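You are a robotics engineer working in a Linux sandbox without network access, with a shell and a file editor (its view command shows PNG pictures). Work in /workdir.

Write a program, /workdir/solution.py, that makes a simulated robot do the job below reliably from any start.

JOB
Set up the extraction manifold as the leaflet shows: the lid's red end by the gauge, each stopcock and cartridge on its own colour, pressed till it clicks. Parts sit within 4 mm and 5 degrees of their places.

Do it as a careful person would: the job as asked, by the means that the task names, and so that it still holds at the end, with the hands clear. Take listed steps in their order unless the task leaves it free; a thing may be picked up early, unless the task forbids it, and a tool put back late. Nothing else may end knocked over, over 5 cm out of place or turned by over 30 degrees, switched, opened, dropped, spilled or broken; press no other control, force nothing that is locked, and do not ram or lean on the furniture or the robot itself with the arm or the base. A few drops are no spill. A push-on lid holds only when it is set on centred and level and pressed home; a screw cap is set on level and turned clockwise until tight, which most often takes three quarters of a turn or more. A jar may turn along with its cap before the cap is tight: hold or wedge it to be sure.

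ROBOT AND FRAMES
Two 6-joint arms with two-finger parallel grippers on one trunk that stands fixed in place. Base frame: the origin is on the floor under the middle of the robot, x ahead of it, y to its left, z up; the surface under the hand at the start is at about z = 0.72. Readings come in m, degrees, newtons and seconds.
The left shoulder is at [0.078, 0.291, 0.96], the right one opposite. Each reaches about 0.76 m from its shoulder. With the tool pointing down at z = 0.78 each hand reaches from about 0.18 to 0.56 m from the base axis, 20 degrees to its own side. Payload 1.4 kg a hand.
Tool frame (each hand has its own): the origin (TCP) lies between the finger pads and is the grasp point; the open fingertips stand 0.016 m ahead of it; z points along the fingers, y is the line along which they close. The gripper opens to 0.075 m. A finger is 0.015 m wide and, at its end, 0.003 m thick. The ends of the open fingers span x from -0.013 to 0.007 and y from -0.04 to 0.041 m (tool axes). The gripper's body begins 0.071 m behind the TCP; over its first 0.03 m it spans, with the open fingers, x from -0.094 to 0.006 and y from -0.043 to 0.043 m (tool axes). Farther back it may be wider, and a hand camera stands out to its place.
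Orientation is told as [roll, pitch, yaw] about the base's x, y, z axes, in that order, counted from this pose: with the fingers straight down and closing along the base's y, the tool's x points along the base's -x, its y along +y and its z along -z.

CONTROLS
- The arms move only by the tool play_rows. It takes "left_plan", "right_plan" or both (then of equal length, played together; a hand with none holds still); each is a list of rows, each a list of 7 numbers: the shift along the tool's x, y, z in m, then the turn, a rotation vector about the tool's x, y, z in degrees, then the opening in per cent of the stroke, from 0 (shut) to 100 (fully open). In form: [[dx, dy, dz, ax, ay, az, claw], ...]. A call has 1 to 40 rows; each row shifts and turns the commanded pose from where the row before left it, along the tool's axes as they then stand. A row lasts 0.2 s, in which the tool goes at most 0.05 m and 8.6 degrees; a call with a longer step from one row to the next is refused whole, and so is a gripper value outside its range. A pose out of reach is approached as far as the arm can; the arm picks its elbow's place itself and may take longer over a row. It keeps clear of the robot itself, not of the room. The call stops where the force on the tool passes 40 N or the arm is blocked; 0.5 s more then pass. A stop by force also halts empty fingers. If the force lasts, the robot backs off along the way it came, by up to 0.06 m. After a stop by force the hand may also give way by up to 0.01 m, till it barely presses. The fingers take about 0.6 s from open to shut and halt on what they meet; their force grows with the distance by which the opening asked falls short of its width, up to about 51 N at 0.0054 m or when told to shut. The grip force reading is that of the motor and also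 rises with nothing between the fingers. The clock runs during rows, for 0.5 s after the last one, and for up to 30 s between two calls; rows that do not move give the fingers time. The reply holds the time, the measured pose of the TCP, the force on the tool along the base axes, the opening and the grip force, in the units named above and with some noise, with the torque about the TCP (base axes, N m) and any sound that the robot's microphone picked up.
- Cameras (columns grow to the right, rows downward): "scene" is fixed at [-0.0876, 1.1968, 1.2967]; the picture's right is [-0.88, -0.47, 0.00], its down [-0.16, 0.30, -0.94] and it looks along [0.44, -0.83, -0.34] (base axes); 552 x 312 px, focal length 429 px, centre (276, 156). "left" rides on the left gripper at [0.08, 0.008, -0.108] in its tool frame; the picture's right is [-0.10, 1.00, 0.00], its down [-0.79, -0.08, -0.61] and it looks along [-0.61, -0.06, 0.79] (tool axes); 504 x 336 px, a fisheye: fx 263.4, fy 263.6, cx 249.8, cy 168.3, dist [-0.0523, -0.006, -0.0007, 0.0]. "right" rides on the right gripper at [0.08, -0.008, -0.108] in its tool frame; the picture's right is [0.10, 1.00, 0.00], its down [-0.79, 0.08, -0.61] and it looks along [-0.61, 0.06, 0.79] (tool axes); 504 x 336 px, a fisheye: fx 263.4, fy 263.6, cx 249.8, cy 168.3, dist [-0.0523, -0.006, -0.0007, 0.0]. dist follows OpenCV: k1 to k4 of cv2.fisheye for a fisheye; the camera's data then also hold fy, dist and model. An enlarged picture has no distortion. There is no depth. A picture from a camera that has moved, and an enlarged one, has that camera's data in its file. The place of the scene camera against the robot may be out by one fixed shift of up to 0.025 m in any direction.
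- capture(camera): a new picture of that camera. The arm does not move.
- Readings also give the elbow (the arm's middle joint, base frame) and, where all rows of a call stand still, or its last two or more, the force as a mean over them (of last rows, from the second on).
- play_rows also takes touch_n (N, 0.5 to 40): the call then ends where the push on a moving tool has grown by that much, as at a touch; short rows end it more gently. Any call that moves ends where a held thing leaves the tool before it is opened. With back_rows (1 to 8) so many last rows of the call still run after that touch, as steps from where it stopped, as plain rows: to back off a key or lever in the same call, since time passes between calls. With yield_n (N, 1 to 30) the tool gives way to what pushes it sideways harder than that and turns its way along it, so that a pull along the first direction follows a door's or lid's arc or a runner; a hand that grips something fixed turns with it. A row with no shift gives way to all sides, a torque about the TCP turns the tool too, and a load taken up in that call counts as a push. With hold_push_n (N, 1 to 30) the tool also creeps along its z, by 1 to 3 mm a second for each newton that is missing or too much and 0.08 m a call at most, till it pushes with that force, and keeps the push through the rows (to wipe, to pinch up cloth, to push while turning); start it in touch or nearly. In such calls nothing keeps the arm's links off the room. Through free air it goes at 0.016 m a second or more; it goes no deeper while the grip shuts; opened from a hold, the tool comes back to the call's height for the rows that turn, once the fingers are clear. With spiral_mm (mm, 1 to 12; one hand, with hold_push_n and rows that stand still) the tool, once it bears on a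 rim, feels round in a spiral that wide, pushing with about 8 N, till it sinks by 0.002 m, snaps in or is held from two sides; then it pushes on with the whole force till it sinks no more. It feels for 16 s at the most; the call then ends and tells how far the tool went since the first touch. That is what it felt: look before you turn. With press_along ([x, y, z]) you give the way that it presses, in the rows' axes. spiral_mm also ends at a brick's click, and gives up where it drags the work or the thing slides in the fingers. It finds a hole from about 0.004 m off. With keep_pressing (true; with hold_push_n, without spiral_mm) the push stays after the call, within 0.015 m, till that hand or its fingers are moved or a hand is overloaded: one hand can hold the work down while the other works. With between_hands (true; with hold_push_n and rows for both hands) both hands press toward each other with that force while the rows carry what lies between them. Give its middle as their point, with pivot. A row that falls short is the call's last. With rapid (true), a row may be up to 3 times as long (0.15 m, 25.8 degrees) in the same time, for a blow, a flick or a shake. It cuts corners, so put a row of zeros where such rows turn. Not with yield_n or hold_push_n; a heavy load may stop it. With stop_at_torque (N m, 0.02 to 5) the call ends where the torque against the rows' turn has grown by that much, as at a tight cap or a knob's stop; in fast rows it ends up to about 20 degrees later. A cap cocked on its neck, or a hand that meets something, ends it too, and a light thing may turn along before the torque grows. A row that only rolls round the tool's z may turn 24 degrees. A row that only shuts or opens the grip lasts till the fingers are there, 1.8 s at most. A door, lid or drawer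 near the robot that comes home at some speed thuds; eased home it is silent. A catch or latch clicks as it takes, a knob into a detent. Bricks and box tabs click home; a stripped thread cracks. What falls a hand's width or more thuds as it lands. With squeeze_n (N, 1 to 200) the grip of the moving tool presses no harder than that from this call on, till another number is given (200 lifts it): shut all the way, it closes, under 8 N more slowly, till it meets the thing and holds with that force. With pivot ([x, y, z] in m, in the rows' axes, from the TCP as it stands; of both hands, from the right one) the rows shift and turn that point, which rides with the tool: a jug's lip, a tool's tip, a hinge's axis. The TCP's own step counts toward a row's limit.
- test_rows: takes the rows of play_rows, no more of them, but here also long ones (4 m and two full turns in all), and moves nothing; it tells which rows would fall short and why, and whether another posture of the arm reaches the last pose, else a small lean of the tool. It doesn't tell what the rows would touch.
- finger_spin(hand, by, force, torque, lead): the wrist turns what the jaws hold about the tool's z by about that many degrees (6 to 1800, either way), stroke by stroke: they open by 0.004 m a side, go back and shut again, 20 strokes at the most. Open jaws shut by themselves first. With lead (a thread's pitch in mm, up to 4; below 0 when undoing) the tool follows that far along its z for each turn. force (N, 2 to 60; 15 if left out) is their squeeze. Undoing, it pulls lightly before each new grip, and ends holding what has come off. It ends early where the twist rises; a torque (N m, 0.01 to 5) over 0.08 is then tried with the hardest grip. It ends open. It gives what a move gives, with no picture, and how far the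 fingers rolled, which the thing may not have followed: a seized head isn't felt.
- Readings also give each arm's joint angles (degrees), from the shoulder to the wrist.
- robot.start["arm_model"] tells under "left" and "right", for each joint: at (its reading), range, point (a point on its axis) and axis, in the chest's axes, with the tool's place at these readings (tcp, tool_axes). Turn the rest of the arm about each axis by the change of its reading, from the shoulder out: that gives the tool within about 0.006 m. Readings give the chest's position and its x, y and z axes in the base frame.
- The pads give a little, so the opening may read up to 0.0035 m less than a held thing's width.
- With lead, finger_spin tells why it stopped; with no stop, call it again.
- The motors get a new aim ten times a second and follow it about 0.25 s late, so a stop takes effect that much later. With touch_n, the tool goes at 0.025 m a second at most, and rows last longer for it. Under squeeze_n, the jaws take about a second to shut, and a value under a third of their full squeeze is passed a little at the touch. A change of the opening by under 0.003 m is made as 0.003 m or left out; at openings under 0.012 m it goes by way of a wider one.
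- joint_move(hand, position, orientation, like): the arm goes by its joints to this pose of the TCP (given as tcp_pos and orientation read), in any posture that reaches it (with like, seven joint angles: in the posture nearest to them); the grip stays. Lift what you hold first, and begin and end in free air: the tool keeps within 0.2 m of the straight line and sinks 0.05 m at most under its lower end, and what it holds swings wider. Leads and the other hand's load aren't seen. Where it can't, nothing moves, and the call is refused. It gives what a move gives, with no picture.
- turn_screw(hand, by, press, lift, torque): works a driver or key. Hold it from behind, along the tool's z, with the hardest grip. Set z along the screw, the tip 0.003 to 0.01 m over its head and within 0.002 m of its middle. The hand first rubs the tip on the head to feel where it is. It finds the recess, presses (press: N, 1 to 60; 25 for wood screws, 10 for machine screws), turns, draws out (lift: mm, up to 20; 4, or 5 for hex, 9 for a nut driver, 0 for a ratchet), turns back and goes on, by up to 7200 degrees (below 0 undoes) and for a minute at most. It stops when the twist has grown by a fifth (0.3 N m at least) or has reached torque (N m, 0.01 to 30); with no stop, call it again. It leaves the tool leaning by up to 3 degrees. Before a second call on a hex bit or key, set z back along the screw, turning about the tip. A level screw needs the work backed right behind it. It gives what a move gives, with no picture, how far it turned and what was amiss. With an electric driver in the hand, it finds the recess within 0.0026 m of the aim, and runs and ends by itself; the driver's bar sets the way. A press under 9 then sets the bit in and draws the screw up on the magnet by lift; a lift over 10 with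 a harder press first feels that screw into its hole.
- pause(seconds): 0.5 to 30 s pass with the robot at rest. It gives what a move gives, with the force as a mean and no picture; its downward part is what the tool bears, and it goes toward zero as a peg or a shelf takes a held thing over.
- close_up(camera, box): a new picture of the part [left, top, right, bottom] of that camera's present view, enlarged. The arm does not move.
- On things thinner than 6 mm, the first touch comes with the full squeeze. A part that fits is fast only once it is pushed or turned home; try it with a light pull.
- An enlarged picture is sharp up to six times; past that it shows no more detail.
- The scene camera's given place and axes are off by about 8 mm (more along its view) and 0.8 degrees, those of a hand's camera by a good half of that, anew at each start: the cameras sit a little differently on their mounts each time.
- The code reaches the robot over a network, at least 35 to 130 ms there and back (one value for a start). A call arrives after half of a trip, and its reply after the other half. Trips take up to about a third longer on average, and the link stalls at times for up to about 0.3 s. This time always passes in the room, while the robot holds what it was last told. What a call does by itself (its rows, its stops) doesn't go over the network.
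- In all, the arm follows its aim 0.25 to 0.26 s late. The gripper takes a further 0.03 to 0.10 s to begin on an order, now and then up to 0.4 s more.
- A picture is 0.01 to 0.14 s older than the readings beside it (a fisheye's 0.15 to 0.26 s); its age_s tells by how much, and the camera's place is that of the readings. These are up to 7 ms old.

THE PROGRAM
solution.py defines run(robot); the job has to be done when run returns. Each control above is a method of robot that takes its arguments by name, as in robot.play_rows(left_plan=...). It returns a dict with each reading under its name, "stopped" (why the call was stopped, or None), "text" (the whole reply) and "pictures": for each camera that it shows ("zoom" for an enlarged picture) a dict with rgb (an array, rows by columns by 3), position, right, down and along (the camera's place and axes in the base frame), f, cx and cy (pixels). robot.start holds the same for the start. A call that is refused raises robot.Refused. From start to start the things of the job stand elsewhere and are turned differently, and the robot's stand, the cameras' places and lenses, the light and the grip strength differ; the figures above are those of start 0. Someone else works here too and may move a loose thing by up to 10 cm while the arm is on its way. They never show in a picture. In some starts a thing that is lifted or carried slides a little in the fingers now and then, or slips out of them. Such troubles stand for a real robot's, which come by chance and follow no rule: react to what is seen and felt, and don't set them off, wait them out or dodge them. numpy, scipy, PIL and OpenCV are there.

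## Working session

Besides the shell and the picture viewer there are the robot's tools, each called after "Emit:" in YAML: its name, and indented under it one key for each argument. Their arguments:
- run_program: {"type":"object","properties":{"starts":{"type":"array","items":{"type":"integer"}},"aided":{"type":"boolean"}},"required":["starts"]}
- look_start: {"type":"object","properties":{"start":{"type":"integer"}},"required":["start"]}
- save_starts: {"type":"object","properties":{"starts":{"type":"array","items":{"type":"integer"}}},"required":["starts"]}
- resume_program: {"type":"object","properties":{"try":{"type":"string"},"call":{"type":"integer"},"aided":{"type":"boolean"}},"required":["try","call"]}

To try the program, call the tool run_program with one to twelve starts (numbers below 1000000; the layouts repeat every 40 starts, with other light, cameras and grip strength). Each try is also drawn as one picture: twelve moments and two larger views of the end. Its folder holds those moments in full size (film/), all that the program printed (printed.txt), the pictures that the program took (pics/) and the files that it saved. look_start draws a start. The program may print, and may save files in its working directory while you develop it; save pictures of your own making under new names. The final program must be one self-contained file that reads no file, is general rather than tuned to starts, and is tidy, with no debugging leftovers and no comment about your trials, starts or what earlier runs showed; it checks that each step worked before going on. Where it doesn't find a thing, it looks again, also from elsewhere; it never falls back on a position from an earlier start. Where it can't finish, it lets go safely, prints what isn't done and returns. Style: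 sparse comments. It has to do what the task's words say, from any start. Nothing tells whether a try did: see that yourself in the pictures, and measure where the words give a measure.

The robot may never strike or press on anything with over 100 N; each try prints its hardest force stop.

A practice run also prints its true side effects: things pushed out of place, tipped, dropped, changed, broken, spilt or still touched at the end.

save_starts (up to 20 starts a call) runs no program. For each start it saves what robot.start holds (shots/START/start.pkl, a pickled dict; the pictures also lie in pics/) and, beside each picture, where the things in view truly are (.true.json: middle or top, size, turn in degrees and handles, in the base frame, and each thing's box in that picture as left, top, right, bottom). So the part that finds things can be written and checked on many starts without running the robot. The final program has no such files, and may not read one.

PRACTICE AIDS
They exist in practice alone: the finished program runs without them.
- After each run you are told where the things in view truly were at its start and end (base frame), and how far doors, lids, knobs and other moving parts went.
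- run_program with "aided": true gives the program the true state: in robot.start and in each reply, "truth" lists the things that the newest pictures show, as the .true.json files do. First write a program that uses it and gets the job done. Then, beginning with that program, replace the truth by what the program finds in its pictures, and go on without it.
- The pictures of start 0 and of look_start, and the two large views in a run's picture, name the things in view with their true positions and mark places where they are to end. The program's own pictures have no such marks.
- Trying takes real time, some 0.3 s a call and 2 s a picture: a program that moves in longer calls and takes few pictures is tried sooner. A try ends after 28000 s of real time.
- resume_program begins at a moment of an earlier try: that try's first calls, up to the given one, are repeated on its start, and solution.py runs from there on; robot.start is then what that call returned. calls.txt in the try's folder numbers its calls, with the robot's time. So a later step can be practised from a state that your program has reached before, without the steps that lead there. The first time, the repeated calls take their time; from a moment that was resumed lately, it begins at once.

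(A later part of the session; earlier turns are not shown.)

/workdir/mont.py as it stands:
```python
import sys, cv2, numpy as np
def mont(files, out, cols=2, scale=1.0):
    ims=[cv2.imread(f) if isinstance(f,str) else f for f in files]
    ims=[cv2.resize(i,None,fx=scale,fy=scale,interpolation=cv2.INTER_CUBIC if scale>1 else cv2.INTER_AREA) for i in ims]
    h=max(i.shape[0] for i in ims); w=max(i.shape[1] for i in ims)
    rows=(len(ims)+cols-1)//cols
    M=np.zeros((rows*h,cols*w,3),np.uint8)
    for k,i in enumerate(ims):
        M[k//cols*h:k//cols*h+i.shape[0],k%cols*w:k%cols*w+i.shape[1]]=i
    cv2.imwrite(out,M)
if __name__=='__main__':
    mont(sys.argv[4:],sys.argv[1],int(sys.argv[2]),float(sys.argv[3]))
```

```bash
cd /workdir && ls && wc -l src/*.py dev.py models0.py fitdims.py
```

```text
ba.py
dev.py
fitdims.py
geo.py
lay.py
models0.py
mont.py
pics
runs
shots
solution.py
src
start0
t1.py
t10.py
t11.py
t12.py
t13.py
t14.py
t15.py
t16.py
t17.py
t18.py
t19.py
t2.py
t20.py
t21.py
t22.py
t23.py
t24.py
t25.py
t26.py
t27.py
t28.py
t29.py
t3.py
t4.py
t5.py
t6.py
t7.py
t8.py
t9.py
v
  193 src/10_base.py
  160 src/20_arm.py
  213 src/30_view.py
  147 src/35_shapes.py
    8 src/36_models.py
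  134 src/40_fit.py
   83 src/50_find.py
   27 src/exp1.py
   95 src/exp2.py
   48 src/exp3.py
   19 src/exp4.py
   67 src/kin0.py
   47 dev.py
   19 models0.py
   39 fitdims.py
 1299 total
```

```bash
cd /workdir && cat src/10_base.py src/20_arm.py
```

```text
"""Sets up the extraction manifold: carrier, vials, lid, stopcocks, cartridges."""
import math
import os
from dataclasses import dataclass, field, replace
from functools import cached_property
from itertools import combinations, product

os.environ.setdefault("OPENBLAS_NUM_THREADS", "1")

import cv2
import numpy as np

cv2.setNumThreads(1)

DEG = math.pi / 180
EX, EY, EZ = np.eye(3)
TABLE = 0.72
SIDES = {"left": 1, "right": -1}


class Failed(Exception):
    """A step did not work out."""


# ---------------------------------------------------------------- geometry

def norm(v):
    return np.sqrt((np.asarray(v) ** 2).sum(-1))


def unit(v):
    return np.asarray(v) / (norm(v)[..., None] + 1e-12)


def cross(a, b):
    a, b = np.asarray(a), np.asarray(b)
    return np.stack([a[..., 1] * b[..., 2] - a[..., 2] * b[..., 1],
                     a[..., 2] * b[..., 0] - a[..., 0] * b[..., 2],
                     a[..., 0] * b[..., 1] - a[..., 1] * b[..., 0]], -1)


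def skew(v):
    return cross(np.eye(3), np.asarray(v)[..., None, :])


def wrap(angle):
    return (angle + math.pi) % (2 * math.pi) - math.pi


def turn(axis, angle):
    """Rotation about axis 0, 1 or 2; the angle may be an array."""
    i, j = (axis + 1) % 3, (axis + 2) % 3
    R = np.zeros(np.shape(angle) + (3, 3))
    R[..., axis, axis] = 1
    R[..., i, i] = R[..., j, j] = np.cos(angle)
    R[..., j, i] = np.sin(angle)
    R[..., i, j] = -R[..., j, i]
    return R


def rot(vector):
    return cv2.Rodrigues(np.array(vector, float))[0]


def rotvec(R):
    v = np.array([R[2, 1] - R[1, 2], R[0, 2] - R[2, 0], R[1, 0] - R[0, 1]]) / 2
    sine, cosine = norm(v), (np.trace(R) - 1) / 2
    if sine < 1e-4 and cosine < 0:
        return cv2.Rodrigues(np.ascontiguousarray(R))[0].ravel()
    return v * (math.atan2(sine, cosine) / (sine + 1e-15))


def pose(R=None, p=(0, 0, 0)):
    R, p = np.eye(3) if R is None else R, np.asarray(p, float)
    T = np.zeros(np.broadcast_shapes(R.shape[:-2], p.shape[:-1]) + (4, 4))
    T[..., :3, :3], T[..., :3, 3], T[..., 3, 3] = R, p, 1
    return T


def flat(x, y, z, yaw):
    return pose(turn(2, yaw), (x, y, z))


def inv(T):
    R = np.swapaxes(T[..., :3, :3], -1, -2)
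    return pose(R, -(R @ T[..., :3, 3:])[..., 0])


def apply(T, points):
    return np.asarray(points) @ T[:3, :3].T + T[:3, 3]


def shifted(T, shift):
    return pose(T[..., :3, :3], T[..., :3, 3] + shift)


def turned(T, vector, about):
    R = rot(vector)
    return pose(R @ T[:3, :3], about + R @ (T[:3, 3] - about))


def yaw_of(T):
    return math.atan2(T[1, 0], T[0, 0])


def heading(angle):
    return np.array([math.cos(angle), math.sin(angle), 0.0])


def frame_along(z, x_hint):
    z = unit(z)
    x = unit(x_hint - z * (z @ x_hint))
    return np.stack([x, cross(z, x), z], 1)


# -------------------------------------------------------------- kinematics

DOWN = np.diag([-1.0, 1.0, -1.0])
WRIST_TO_TCP = np.array([0.044, 0.0, 0.16626])
UPPER_ARM, FOREARM, WRIST_LINK = 0.26412, (-0.0601, 0.24503), 0.07422
LOW = np.array([-148, -88, 2, -88, 2, -118]) * DEG
HIGH = np.array([173, 118, 175, 88, 178, 118]) * DEG
STIFFNESS = np.array([80, 80, 80, 10, 10, 10.0])
# A finger's outline in the tool's x and z, with its thickness there.
FINGER = [(0.0055, 0.016, 0.002), (-0.009, 0.016, 0.002), (0.006, -0.012, 0.0065), (-0.032, -0.012, 0.0065),
          (0.006, -0.052, 0.022), (-0.064, -0.052, 0.022)]
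LINK_MASS = np.array([1.4, 1.0, 0.45, 0.4, 0.7])


def shoulder(side):
    return np.array([0.06, 0.3 * SIDES[side], 0.96])


def chain(side, q):
    """Joint origins, joint axes and tool pose; q may be a stack of postures."""
    s, q = SIDES[side], np.asarray(q)
    R1 = turn(2, -s * q[..., 0])
    R2, R3, R4 = (R1 @ turn(1, q[..., 1:k].sum(-1)) for k in (2, 3, 4))
    R6 = R4 @ turn(0, -s * (q[..., 4] - math.pi / 2)) @ turn(2, -s * q[..., 5])
    p1 = shoulder(side) + 0 * R1[..., 0]
    p2 = p1 + 0.0199 * R1[..., 0]
    p3 = p2 + UPPER_ARM * R2[..., 2]
    p4 = p3 + FOREARM[0] * R3[..., 0] + FOREARM[1] * R3[..., 2]
    p5 = p4 + WRIST_LINK * R4[..., 2]
    origins = np.stack([p1, p2, p3, p4, p5, p5], -2)
    axes = np.stack([-s * R1[..., 2], R1[..., 1], R1[..., 1], R1[..., 1],
                     -s * R4[..., 0], -s * R6[..., 2]], -2)
    return origins, axes, pose(R6, p5 + R6 @ WRIST_TO_TCP)


def fk(side, q):
    return chain(side, q)[2]


def ik(side, T):
    """Joint angles for tool poses, and their slack (rad) to limits and singular postures."""
    s, R = SIDES[side], T[..., :3, :3]
    w = T[..., :3, 3] - R @ WRIST_TO_TCP - shoulder(side)
    azimuth = np.arctan2(w[..., 1], w[..., 0])
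    L = turn(2, -azimuth) @ R
    lean = -np.arcsin(np.clip(L[..., 1, 2], -1, 1))
    pitch = np.arctan2(L[..., 0, 2], L[..., 2, 2]) % (2 * math.pi)
    M = turn(0, -lean) @ turn(1, -pitch) @ L
    r = np.hypot(w[..., 0], w[..., 1]) - 0.0199 - WRIST_LINK * np.sin(pitch)
    z = w[..., 2] - WRIST_LINK * np.cos(pitch)
    fore = math.hypot(*FOREARM)
    c = (r * r + z * z - UPPER_ARM ** 2 - fore ** 2) / (2 * UPPER_ARM * fore)
    bend = np.arccos(np.clip(c, -1, 1))
    q2 = np.arctan2(r, z) - np.arctan2(fore * np.sin(bend), UPPER_ARM + fore * np.cos(bend))
    q3 = bend + math.atan2(-FOREARM[0], FOREARM[1])
    q = np.stack([-s * azimuth, q2, q3, pitch - q2 - q3, math.pi / 2 - s * lean,
                  -s * np.arctan2(M[..., 1, 0], M[..., 0, 0])], -1)
    slack = np.minimum(np.minimum(q - LOW, HIGH - q).min(-1), 72 * DEG - abs(lean))
    return q, np.minimum(slack, (bend - 12 * DEG) / 2 - np.maximum(c - 1, 0))


def jacobian(side, q, point=None):
    """Rows: velocity of the point (the TCP by default), then angular velocity."""
    origins, axes, T = chain(side, q)
    point = T[..., :3, 3] if point is None else point
    return np.swapaxes(np.concatenate([cross(axes, point[..., None, :] - origins), axes], -1), -1, -2)


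def gravity_torque(side, q):
    origins, axes, T = chain(side, q)
    wrist, ahead = origins[..., 4, :], T[..., :3, 2]
    centres = np.stack([(origins[..., k, :] + origins[..., k + 1, :]) / 2 for k in (1, 2, 3)]
                       + [wrist + 0.02 * ahead, wrist + 0.075 * ahead + 0.005 * T[..., :3, 0]], -2)
    borne = LINK_MASS * (np.arange(1, 6) >= np.arange(6)[:, None])
    lever = borne @ centres - borne.sum(1)[:, None] * origins
    return (cross(lever, -9.81 * EZ) * axes).sum(-1)


# ------------------------------------------------------------------ the arms

SAG = np.array([0, 0.05, 0.07, 0.2, 0.3, 0]) * DEG
LASH = np.array([0.12, 0.05, 0.03, 0.07, 0.1, 0.16]) * DEG
LOADED_LASH = np.array([0, 0.04, 0.0, 0.13, 0.08, 0.07]) * DEG
DRAG = np.array([0.33, 0.3, 0.4, 0.6, 0.8, 0.7]) * DEG
DRAG_PER_NM = np.array([0, 0.11, 0.11, 0.45, 0.3, 0]) * DEG
STROKE = 0.075
LEAN = turned(np.eye(4), (0, -1.1 * DEG, 0), np.array([0.28, 0, TABLE]))


def read_pose(reply, side):
    roll, pitch, yaw = np.array(reply[side + "_orientation"]) * DEG
    return pose(turn(2, yaw) @ turn(1, pitch) @ turn(0, roll) @ DOWN, reply[side + "_tcp_pos"])


class Arm:
    """One soft arm. Callers deal in true poses; offsets, sag and friction are made up for here."""

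    def __init__(self, robot, side):
        self.robot, self.side = robot, side
        self.offset, self.base = np.zeros(6), LEAN
        self.claw, self.weight, self.way = 100.0, 0.0, np.zeros(6)
        self.held = self.grasp = None
        # Lag of each joint behind its command: (drag + drag per N m * load) * way + bias.
        self.lag = np.stack([DRAG, DRAG_PER_NM, np.zeros(6)], 1)
        self.lag_cov = np.array([np.diag([0.25 * DEG, 0.3 * k + 1e-6, 0.3 * DEG]) ** 2 for k in DRAG_PER_NM])
        self.read(robot.start)
        self.resync()
        picture = robot.start["pictures"][side]
        self.mount = inv(read_pose(robot.start, side)) @ picture_pose(picture)
        self.lens, self.cast = Lens(picture), np.ones(3, np.float32)

    def read(self, reply):
        self.reply, side = reply, self.side
        q = np.array(reply[side + "_joint angles"])[[0, 1, 3, 4, 5, 6]] * DEG
        J = jacobian(side, q)[:3]
        miss = np.array(reply[side + "_tcp_pos"]) - fk(side, q)[:3, 3]
        self.motor = q + J.T @ np.linalg.solve(J @ J.T + 0.05 * np.eye(3), miss)
        self.gap = reply[side + "_finger_gap"]
        self.force = np.array(reply.get(side + "_mean force", reply[side + "_ft_force"]))

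    def resync(self):
        self.aim = self.motor.copy()
        self.aim_pose = fk(self.side, self.aim)

    def wind(self, q, way):
        """How far the links stand from the motors."""
        torque = gravity_torque(self.side, q)
        return self.offset + SAG * torque + LOADED_LASH * np.tanh(torque / 0.05) - LASH * way

    @property
    def q(self):
        return self.motor + self.wind(self.motor, self.way)

    @property
    def tool(self):
        return self.fk(self.q)

    def fk(self, q):
        return self.base @ fk(self.side, q)

    def ik(self, T):
        return ik(self.side, inv(self.base) @ T)

    def jacobian(self, q, point=None):
        point = None if point is None else apply(inv(self.base), point)
        return np.kron(np.eye(2), self.base[:3, :3]) @ jacobian(self.side, q, point)

    def _lag_terms(self, q, way):
        load = abs(gravity_torque(self.side, q))
        return np.stack([way, way * load, np.ones_like(load)], -1)

    def lead(self, q, way, push=(0, 0, 0), at=None):
        """How far the command must lie beyond the motors to move this way and push so."""
        J = self.jacobian(q, at)[..., :3, :]
        torque = (np.asarray(push) + self.weight * EZ) @ J
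        return (self._lag_terms(q, way) * self.lag).sum(-1) + torque / STIFFNESS

    def learn(self, moved):
        terms = self._lag_terms(self.motor, self.way)
        miss = self.aim - self.motor - self.lead(self.motor, self.way)
        for j in np.flatnonzero(moved & (abs(miss) < 1.5 * DEG)):
            self.lag_cov[j][2, 2] += (0.03 * DEG) ** 2
            spread = self.lag_cov[j] @ terms[j]
            gain = spread / (terms[j] @ spread + (0.2 * DEG) ** 2)
            self.lag[j] += gain * miss[j]
            self.lag_cov[j] -= np.outer(gain, spread)

    def rows(self, aims):
        """Rows of play_rows that lead through these commanded joint angles."""
        rows = []
        for aim in aims:
            aim = np.clip(aim, LOW + [0, 0, 14 * DEG, 0, 0, 0], HIGH)
            step = inv(self.aim_pose) @ fk(self.side, aim)
            parts = int(max(norm(step[:3, 3]) / 0.047, norm(rotvec(step[:3, :3])) / (8.2 * DEG))) + 1
            for k in range(1, parts + 1):
                T = fk(self.side, self.aim + (aim - self.aim) * k / parts)
                step = inv(self.aim_pose) @ T
                rows.append([*step[:3, 3].tolist(), *(rotvec(step[:3, :3]) / DEG).tolist(), self.claw])
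                self.aim_pose = T
            self.aim = aim
        return rows

    def aims_for(self, path):
        """Commands that make the links follow these joint angles, one row each."""
        path = np.array(path)
        here, way, ways = self.q, self.way.copy(), []
        for k, q in enumerate(path):
            soon = path[min(k + 2, len(path) - 1)] - here
            way = np.where(abs(soon) > 0.08 * DEG, np.sign(soon), way)
            here = np.where((q - here) * way > 0, q, here)
            ways.append(way)
        ways, self.way = np.array(ways), way
        return path - self.wind(path, ways) + self.lead(path, ways)

    def send(self, aims, **options):
        return play({self: self.rows(aims)}, **options)

    def follow(self, path, free=True, **options):
        before = self.motor
        stopped = self.send(self.aims_for(path), **options)
        if free and not stopped and not self.weight:
            self.learn((self.motor - before) * self.way > 0.5 * DEG)
        return stopped

    def joint_path(self, goal, start=None, pace=1.0):
        start = self.q if start is None else start
        T = fk(self.side, np.linspace(start, goal, 9))
        steps = inv(T[:-1]) @ T[1:]
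        need = max(norm(steps[:, :3, 3]).max() / 0.04, max(norm(rotvec(s[:3, :3])) for s in steps) / (7 * DEG))
        return list(np.linspace(start, goal, int(8 * need / pace) + 2)[1:])

    def line_path(self, goal, step=0.01, start=None):
        start = self.tool if start is None else start
        spin = rotvec(goal[:3, :3] @ start[:3, :3].T)
        shift = goal[:3, 3] - start[:3, 3]
        count = int(max(norm(shift) / step, norm(spin) / (4 * DEG))) + 1
        poses = [pose(rot(spin * t) @ start[:3, :3], start[:3, 3] + shift * t)
                 for t in np.linspace(0, 1, count + 1)[1:]]
        return list(self.ik(np.array(poses))[0])


def play(plans, **options):
    """Plays the rows of one or both arms; tells why they were stopped, if they were."""
    length = max(len(rows) for rows in plans.values())
    for first in range(0, length, 40):
        count = min(40, length - first)
        named = {arm.side + "_plan": (rows[first:] + [[0] * 6 + [arm.claw]] * count)[:count]
                 for arm, rows in plans.items()}
        reply = next(iter(plans)).robot.play_rows(**named, **options)
        for arm in plans:
            arm.read(reply)
            if reply["stopped"]:
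                arm.resync()
        if reply["stopped"]:
            return reply["stopped"]
    return None
```

```bash
cd /workdir && cat src/30_view.py src/35_shapes.py src/36_models.py
```

```text
# ---------------------------------------------------------------- the cameras

OFFSET_SPREAD = np.array([1.2, 0.5, 0.7, 1.8, 1.6, 2.2]) * DEG
MOUNT_SPREAD = np.array([0.003] * 3 + [0.45 * DEG] * 3)
WOBBLE = np.array([0.1, 0.06, 0.06, 0.08, 0.08, 0.12]) * DEG
OPEN_TIPS = np.array([[0.0028, -0.04, 0.015], [0.0038, 0.04, 0.015]])


def picture_pose(picture):
    u, _, vt = np.linalg.svd(np.array([picture["right"], picture["down"], picture["along"]]).T)
    return pose(u @ vt, picture["position"])


def sample(image, pixels, how=cv2.INTER_LINEAR):
    """The image at these pixels; zero outside."""
    shape = pixels.shape[:-1]
    count = math.prod(shape)
    grid = np.full((count // 1024 + 1, 1024, 2), -9, np.float32)
    grid.reshape(-1, 2)[:count] = np.clip(pixels.reshape(-1, 2), -9, 2000)
    return cv2.remap(image, grid, None, how).reshape((-1,) + image.shape[2:])[:count].reshape(shape + image.shape[2:])


class Lens:
    def __init__(self, picture):
        self.f = np.array([picture["f"], picture.get("fy", picture["f"])])
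        self.centre = np.array([picture["cx"], picture["cy"]]) - 0.5
        self.dist = picture["dist"] if picture.get("model") == "fisheye" else None
        self.size = np.array(picture["rgb"].shape[1::-1])

    def _stretch(self, angle):
        a = angle * angle
        return 1 + a * (self.dist[0] + a * (self.dist[1] + a * (self.dist[2] + a * self.dist[3])))

    def project(self, X):
        if self.dist is None:
            return self.centre + self.f * X[..., :2] / np.maximum(X[..., 2:], 1e-6)
        r = np.hypot(X[..., 0], X[..., 1]) + 1e-12
        angle = np.minimum(np.arctan2(r, X[..., 2]), 1.6)
        return self.centre + self.f * X[..., :2] * (angle * self._stretch(angle) / r)[..., None]

    def rays(self, pixels):
        xy = (np.asarray(pixels) - self.centre) / self.f
        if self.dist is None:
            return unit(np.concatenate([xy, np.ones_like(xy[..., :1])], -1))
        angle = r = np.minimum(norm(xy)[..., None], 1.3) + 1e-12
        for _ in range(8):
            angle = r / self._stretch(angle)
        return unit(np.concatenate([xy * np.sin(angle) / r, np.cos(angle)], -1))

    def slope(self, X):
        """How the pixels move with the points."""
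        here = self.project(X)
        return np.stack([(self.project(X + 1e-6 * axis) - here) / 1e-6 for axis in np.eye(3)], -1)


def hand_mask(lens, mount, gap):
    """Where a hand's camera sees past its gripper."""
    mask = np.ones(lens.size[::-1], np.uint8)
    if lens.dist is not None:
        mask[:] = 0
        cv2.circle(mask, lens.centre.round().astype(int), int(0.94 * lens.f[0]), 1, -1)
    blocks = [[(x, s * (gap / 2 + y), z) for x, z, thick in FINGER for y in (-0.0004, thick + 0.0015)] for s in (1, -1)]
    blocks.append([(x, y, z) for x in (-0.094, 0.008) for y in (-0.066, 0.066) for z in (-0.052, -0.08)])
    for corners in map(np.array, blocks):
        t = np.linspace(0, 0.5, 4)[:, None, None, None]
        points = (corners * t + corners[:, None] * (1 - t)).reshape(-1, 3)
        pixels = np.clip(lens.project(apply(inv(mount), points)), -5000, 5000)
        cv2.fillConvexPoly(mask, cv2.convexHull(pixels.round().astype(np.int32)), 0)
    return cv2.erode(mask, np.ones((5, 5)), borderValue=0)


class View:
    """A hand camera's picture with the place it was taken from."""

    def __init__(self, picture, arm):
        self.rgb, self.lens, self.arm = picture["rgb"], Lens(picture), arm
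        self.motor, self.way, self.gap = arm.motor, arm.way, arm.gap
        self.place()

    def place(self, nudge=0.0):
        self.q = self.motor + self.arm.wind(self.motor, self.way) + nudge
        self.tool = self.arm.fk(self.q)
        self.pose = self.tool @ self.arm.mount
        self.eye = self.pose[:3, 3]

    @cached_property
    def mask(self):
        return hand_mask(self.lens, self.arm.mount, self.gap)

    @cached_property
    def balanced(self):
        """The picture with the bench at about 1 in each channel."""
        rgb = self.rgb.astype(np.float32) / self.arm.cast
        thin = rgb[::4, ::4][self.mask[::4, ::4] > 0]
        plain = thin[np.ptp(thin, axis=1) < 0.12 * thin.max(1)].mean(1)
        return rgb / np.float32(np.clip(np.median(np.r_[plain, 160]), 120, 200))

    def local(self, points):
        return (np.asarray(points) - self.eye) @ self.pose[:3, :3]

    def project(self, points):
        return self.lens.project(self.local(points))

    def rays(self, pixels):
        return self.lens.rays(pixels) @ self.pose[:3, :3].T

    def sees(self, pixels):
        return sample(self.mask, pixels, cv2.INTER_NEAREST) > 0


def fingertips(views):
    """The pixels of the open fingertips, which stay dark whatever passes behind them."""
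    bright = np.sort([v.rgb.max(2) for v in views], 0)[-3].astype(np.float32)
    tips = []
    for u, v in views[0].lens.project(apply(inv(views[0].arm.mount), OPEN_TIPS)).round().astype(int):
        patch = cv2.resize(bright[v - 30:v + 30, u - 30:u + 30], None, fx=4, fy=4, interpolation=cv2.INTER_CUBIC)
        dark = patch < np.percentile(patch, [3, 60]).mean()
        _, labels, stats, _ = cv2.connectedComponentsWithStats(dark.astype(np.uint8))
        top = np.argwhere(labels == 1 + stats[1:, 4].argmax())[:480, ::-1]
        tips.append((top.mean(0) + 0.5) / 4 - 30.5 + (u, v))
    return np.array(tips)


def features(view):
    mask = cv2.erode(hand_mask(view.lens, view.arm.mount, view.gap), np.ones((9, 9)))
    sift = cv2.SIFT_create(900, 3, 0.02, 10, 1.3, cv2.CV_32F, True)
    keys, marks = sift.detectAndCompute(cv2.cvtColor(view.rgb, cv2.COLOR_RGB2GRAY), mask)
    if marks is None:
        return np.zeros((0, 3)), np.zeros((0, 128), np.float32)
    return view.lens.rays([k.pt for k in keys]), np.sqrt(marks / (marks.sum(1, keepdims=True) + 1e-6))


def match_features(views):
    """Likely matches: two views, the rays in their cameras, and the features' numbers in the first."""
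    found, pairs = [features(v) for v in views], []
    for i, j in combinations(range(len(views)), 2):
        (rays_i, marks_i), (rays_j, marks_j) = found[i], found[j]
        base = views[j].eye - views[i].eye
        if min(len(rays_i), len(rays_j)) < 10 or norm(base) < 0.02:
            continue
        alike = marks_i @ marks_j.T
        a, b = np.arange(len(alike)), alike.argmax(1)
        best, mutual = alike[a, b], alike.argmax(0)[b] == a
        alike[a, b] = 0
        distinct = 1 - best < 0.68 * (1 - alike.max(1))
        U, V = rays_i @ views[i].pose[:3, :3].T, rays_j[b] @ views[j].pose[:3, :3].T
        meet = (abs(cross(U, V) @ unit(base)) < 0.2) & ((U - V) @ unit(base) > -0.05)
        a = a[mutual & distinct & meet]
        if len(a) >= 8:
            pairs.append((i, j, rays_i[a], rays_j[b[a]], a))
    return pairs


def calibrate(arms, views):
    """Fits joint offsets and camera mounts so that the rays of matched features meet."""
    pairs = match_features(views)
    mounts = [arm.mount for arm in arms]
    tips = [fingertips([v for v in views if v.arm is arm]) for arm in arms]
    spread = np.concatenate([OFFSET_SPREAD, MOUNT_SPREAD] * 2 + [WOBBLE] * len(views))
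    x = np.zeros(len(spread))
    for scale in np.r_[np.geomspace(0.06, 0.0015, 14), [0.0015] * 5]:
        H, g = np.diag(spread ** -2.0), x / spread ** 2
        for k, arm in enumerate(arms):
            own = slice(12 * k + 6, 12 * k + 12)
            arm.offset = x[12 * k:12 * k + 6].copy()
            arm.mount = mounts[k] @ pose(rot(x[own][3:]), x[own][:3])
            X = apply(inv(arm.mount), OPEN_TIPS)
            slope = arm.lens.slope(X)
            J = np.concatenate([-slope, slope @ skew(X)], -1).reshape(4, 6) / 0.4
            H[own, own] += J.T @ J
            g[own] += J.T @ (arm.lens.project(X) - tips[k]).ravel() / 0.4
        moves = np.zeros((len(views), 6, len(x)))
        for i, v in enumerate(views):
            own, k = slice(24 + 6 * i, 30 + 6 * i), 12 * arms.index(v.arm)
            v.place(x[own])
            moves[i, :, own] = moves[i, :, k:k + 6] = v.arm.jacobian(v.q, v.eye)
            moves[i, :3, k + 6:k + 9] = moves[i, 3:, k + 9:k + 12] = v.pose[:3, :3]
        for i, j, U, V, _ in pairs:
            U, V = U @ views[i].pose[:3, :3].T, V @ views[j].pose[:3, :3].T
            t, n = views[j].eye - views[i].eye, cross(U, V)
            across = 2 * t - U * (U @ t)[:, None] - V * (V @ t)[:, None]
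            size = np.sqrt(across @ t + 1e-6)[:, None]
            miss = (n @ t)[:, None] / size
            by_t = n - miss * across / size
            J = np.hstack([-by_t, cross(U, cross(V, t)), by_t, cross(V, cross(t, U))]) / size
            weight = (scale ** 2 / (scale ** 2 + miss ** 2)) ** 2 / (4 * scale * 0.0015)
            M = np.vstack([moves[i], moves[j]])
            H += M.T @ (J.T @ (J * weight)) @ M
            g += M.T @ (J.T @ (miss * weight))[:, 0]
        x -= np.linalg.solve(H, g)
    return landmarks(views, pairs)


def landmarks(views, pairs):
    """The points on which at least three views agree."""
    guesses = {}
    for i, j, U, V, numbers in pairs:
        U, V = U @ views[i].pose[:3, :3].T, V @ views[j].pose[:3, :3].T
        t, c = views[j].eye - views[i].eye, np.minimum((U * V).sum(1), 0.9999)
        along_u, along_v = (U @ t - c * (V @ t)) / (1 - c * c), (c * (U @ t) - V @ t) / (1 - c * c)
        P = U * along_u[:, None]
        good = (c < 0.985) & (along_u > 0.1) & (along_v > 0.1) & (norm(P - t - V * along_v[:, None]) < 0.002)
        for number, point in zip(numbers[good], P[good] + views[i].eye):
            guesses.setdefault((i, number), []).append(point)
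    points = [np.median(g, 0) for g in guesses.values() if len(g) > 1 and np.ptp(g, axis=0).max() < 0.008]
    return np.array(points).reshape(-1, 3)


def bench_cast(views):
    """The camera's colour cast, from the grey bench."""
    bench = np.stack(np.meshgrid(np.arange(0.3, 0.7, 0.01), np.arange(-0.4, 0.5, 0.01), TABLE), -1).reshape(-1, 3)
    seen = np.concatenate([sample(v.rgb, pixels[v.sees(pixels)]) for v in views for pixels in [v.project(bench)]]) + 1.0
    return np.median(seen / seen.mean(1, keepdims=True), 0).astype(np.float32)
# ------------------------------------------------------------------- shapes

COLOURS = ["red", "orange", "yellow", "green", "blue", "purple"]
WHITE, GREY, DARK, AMBER, GLASS, BRASS, OWN = range(6, 13)
UNKNOWN = -1

# Each paint's hue and its width, least and most saturation, least and most brightness.
PAINTS = np.array([
    (1.5, 9, 0.3, 9, 0.3, 9), (21.5, 9, 0.33, 9, 0.45, 9), (47, 11, 0.3, 9, 0.4, 9),
    (135, 18, 0.29, 9, 0.2, 9), (224, 18, 0.25, 9, 0.2, 9), (270.5, 18, 0.2, 9, 0.2, 9),
    (0, 999, -9, 0.2, 0.55, 9), (0, 999, -9, 0.16, 0.25, 1.3), (0, 999, -9, 9, -9, 0.8),
    (0, 999, -9, 9, -9, 0.8), (145, 45, 0.06, 0.32, 0.3, 1.5), (55, 25, 0.25, 9, 0.3, 9),
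    (0, 999, -9, 9, -9, 9)], np.float32)


def hsv_of(rgb):
    return cv2.cvtColor(np.asarray(rgb, np.float32).reshape(-1, 1, 3), cv2.COLOR_RGB2HSV).reshape(rgb.shape)


def likeness(paint, hsv):
    """From 0 to 1: how well these colours suit the paint."""
    hue, width, least, most, dimmest, brightest = np.moveaxis(PAINTS[paint], -1, 0)
    h, s, v = np.moveaxis(hsv, -1, 0)
    margin = np.minimum((width - abs((h - hue + 180) % 360 - 180)) / (0.6 * width), (most - s) / 0.08)
    margin = np.minimum(margin, (s - least) / (0.4 * abs(least)))
    return np.clip(0.5 + np.minimum(margin, np.minimum(v - dimmest, brightest - v) / 0.16), 0, 1)


@dataclass
class Solids:
    """Boxes (size: half lengths) and round solids (size: lower radius, upper radius, half height)."""
    pose: np.ndarray
    size: np.ndarray
    round: np.ndarray
    paint: np.ndarray
    mark: np.ndarray

    @staticmethod
    def join(groups):
        return Solids(*(np.concatenate(column) for column in zip(*(astuple(g) for g in groups))))

    def __getitem__(self, which):
        return Solids(*(column[which] for column in astuple(self)))

    def __len__(self):
        return len(self.size)

    def bounds(self):
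        wide = np.where(self.round, self.size[:, :2].max(1), norm(self.size[:, :2]))
        return self.pose[:, :3, 3], np.hypot(wide, self.size[:, 2])

    def points(self, k, U):
        """Points on solids k, from coordinates that run from -1 to 1."""
        size = self.size[k]
        radius = (size[:, 0] + size[:, 1] + (size[:, 1] - size[:, 0]) * U[:, 2]) / 2
        size[:, :2] = np.where(self.round[k, None], radius[:, None], size[:, :2])
        return np.einsum("nij,nj->ni", self.pose[k, :3, :3], U * size) + self.pose[k, :3, 3]

    def cast(self, eye, rays, on_glass=False):
        """For each ray the depth of its first hit, the solid (-1 for none) and the face."""
        centres, radii = self.bounds()
        near = norm(centres - eye) ** 2 - np.maximum(rays @ (centres - eye).T, 0) ** 2 < radii ** 2
        n, k = np.nonzero(near & (np.reshape(on_glass, (-1, 1)) | (self.paint != GLASS)))
        o = np.einsum("kij,ki->kj", self.pose[:, :3, :3], eye - centres)[k]
        d = np.einsum("nij,ni->nj", self.pose[k, :3, :3], rays[n]) + 1e-12
        size, rounded = self.size[k], self.round[k]
        half = np.where(rounded[:, None], size + (1, 1, 0), size)
        enter, leave = (-np.sign(d) * half - o) / d, ((np.sign(d) * half - o) / d).min(1)
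        face, t = enter.argmax(1), enter.max(1)
        taper = (size[:, 1] - size[:, 0]) / (2 * size[:, 2])
        r, dr = size[:, :2].mean(1) + taper * o[:, 2], taper * d[:, 2]
        a = (d[:, :2] ** 2).sum(1) - dr * dr
        b, c = (o[:, :2] * d[:, :2]).sum(1) - r * dr, (o[:, :2] ** 2).sum(1) - r * r
        side = rounded & ((a * t + 2 * b) * t + c > 0)
        wall = (-b - np.sqrt(np.maximum(b * b - a * c, 0))) / (a + 1e-15)
        hit = ~side | ((b * b > a * c) & (wall >= t))
        t, face = np.where(side, wall, t), np.where(side, 0, face)
        order = np.flatnonzero(hit & (t < leave) & (t > 0))
        order = order[np.argsort(-t[order])]
        depth, solid, faces = np.full(len(rays), np.inf), np.full(len(rays), -1), np.zeros(len(rays), int)
        depth[n[order]], solid[n[order]], faces[n[order]] = t[order], k[order], face[order]
        return depth, solid, faces


def astuple(solids):
    return solids.pose, solids.size, solids.round, solids.paint, solids.mark


def solid(paint, place, size, rounded, mark=False):
    return Solids(place[None], np.array([size]) / 1000, np.array([rounded]), np.array([paint]), np.array([mark]))


def box(paint, length, width, low, high, x=0, y=0):
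    """Like all the solids' measures, these are in millimetres."""
    return solid(paint, pose(None, np.array([x, y, (low + high) / 2]) / 1000), (length / 2, width / 2, (high - low) / 2), False)


def tube(paint, radius, low, high, top_radius=None, x=0, y=0, mark=False):
    place = pose(None, np.array([x, y, (low + high) / 2]) / 1000)
    return solid(paint, place, (radius, top_radius or radius, (high - low) / 2), True, mark)


def disc(paint, radius, height, x=0, layer=1):
    """A hole or a printed spot."""
    return tube(paint, radius, height - 0.02, height + 0.02 * layer, x=x, mark=True)


def stub(paint, radius, length, axis, centre):
    """A round solid that lies along x (0) or y (1)."""
    return solid(paint, pose(turn(1 - axis, math.pi / 2), np.array(centre) / 1000), (radius, radius, length / 2), True)


class Shape:
    """Solids, with points along their edges half a millimetre apart."""

    def __init__(self, *groups):
        self.solids = solids = Solids.join(groups)
        curves = []
        for k, size in enumerate(solids.size):
            if not solids.round[k]:
                for axis, a, b in product(range(3), (-1, 1), (-1, 1)):
                    curves.append((k, 2 * size[axis], lambda t, n=axis, a=a, b=b: np.roll([1.9 * t - 0.95, a + 0 * t, b + 0 * t], n, 0)))
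                continue
            for end in (1,) if solids.mark[k] else (-1, 1):
                ring = 2 * math.pi * size[(end + 1) // 2]
                curves.append((k, ring, lambda t, z=end: [np.cos(2 * math.pi * t), np.sin(2 * math.pi * t), z + 0 * t]))
            for side in () if solids.mark[k] else (-1, 1):
                curves.append((k, 2 * size[2], lambda t, s=side: [0 * t, 2 * s + 0 * t, 1.8 * t - 0.9]))
        parts = []
        for k, length, curve in curves:
            count = int(length / 0.0005) + 1
            t = (np.arange(count) + 0.5) / count
            parts.append((np.full(count, k), np.transpose(curve(t)), np.transpose(curve(t + 1 / count))))
        self.k, self.here, self.next = (np.concatenate(column) for column in zip(*parts))
        self.lot = (np.arange(len(self.k)) * 0.618034) % 1

    def edges(self, eye):
        """Edge points and their successors, with the flanks of round solids as seen from the eye."""
        solids = self.solids
        e = np.einsum("kij,ki->kj", solids.pose[:, :3, :3], eye - solids.pose[:, :3, 3])
        taper = (solids.size[:, 1] - solids.size[:, 0]) / (2 * solids.size[:, 2])
        spread = np.arccos(np.clip((solids.size[:, :2].mean(1) + taper * e[:, 2]) / (norm(e[:, :2]) + 1e-9), -1, 1))
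        flank = abs(self.here[:, 1]) > 1.5
        angle = np.arctan2(e[:, 1], e[:, 0])[self.k[flank]] + self.here[flank, 1] / 2 * spread[self.k[flank]]
        here, onward = self.here.copy(), self.next.copy()
        here[flank, :2] = onward[flank, :2] = np.stack([np.cos(angle), np.sin(angle)], 1)
        return here, onward
def row(pitch):
    return (np.arange(6) - 2.5) * pitch


def rack(length, width, height, hole):
    return Shape(box(GREY, length, width, 0, height), *(disc(DARK, hole, height, x) for x in row(40)))
```

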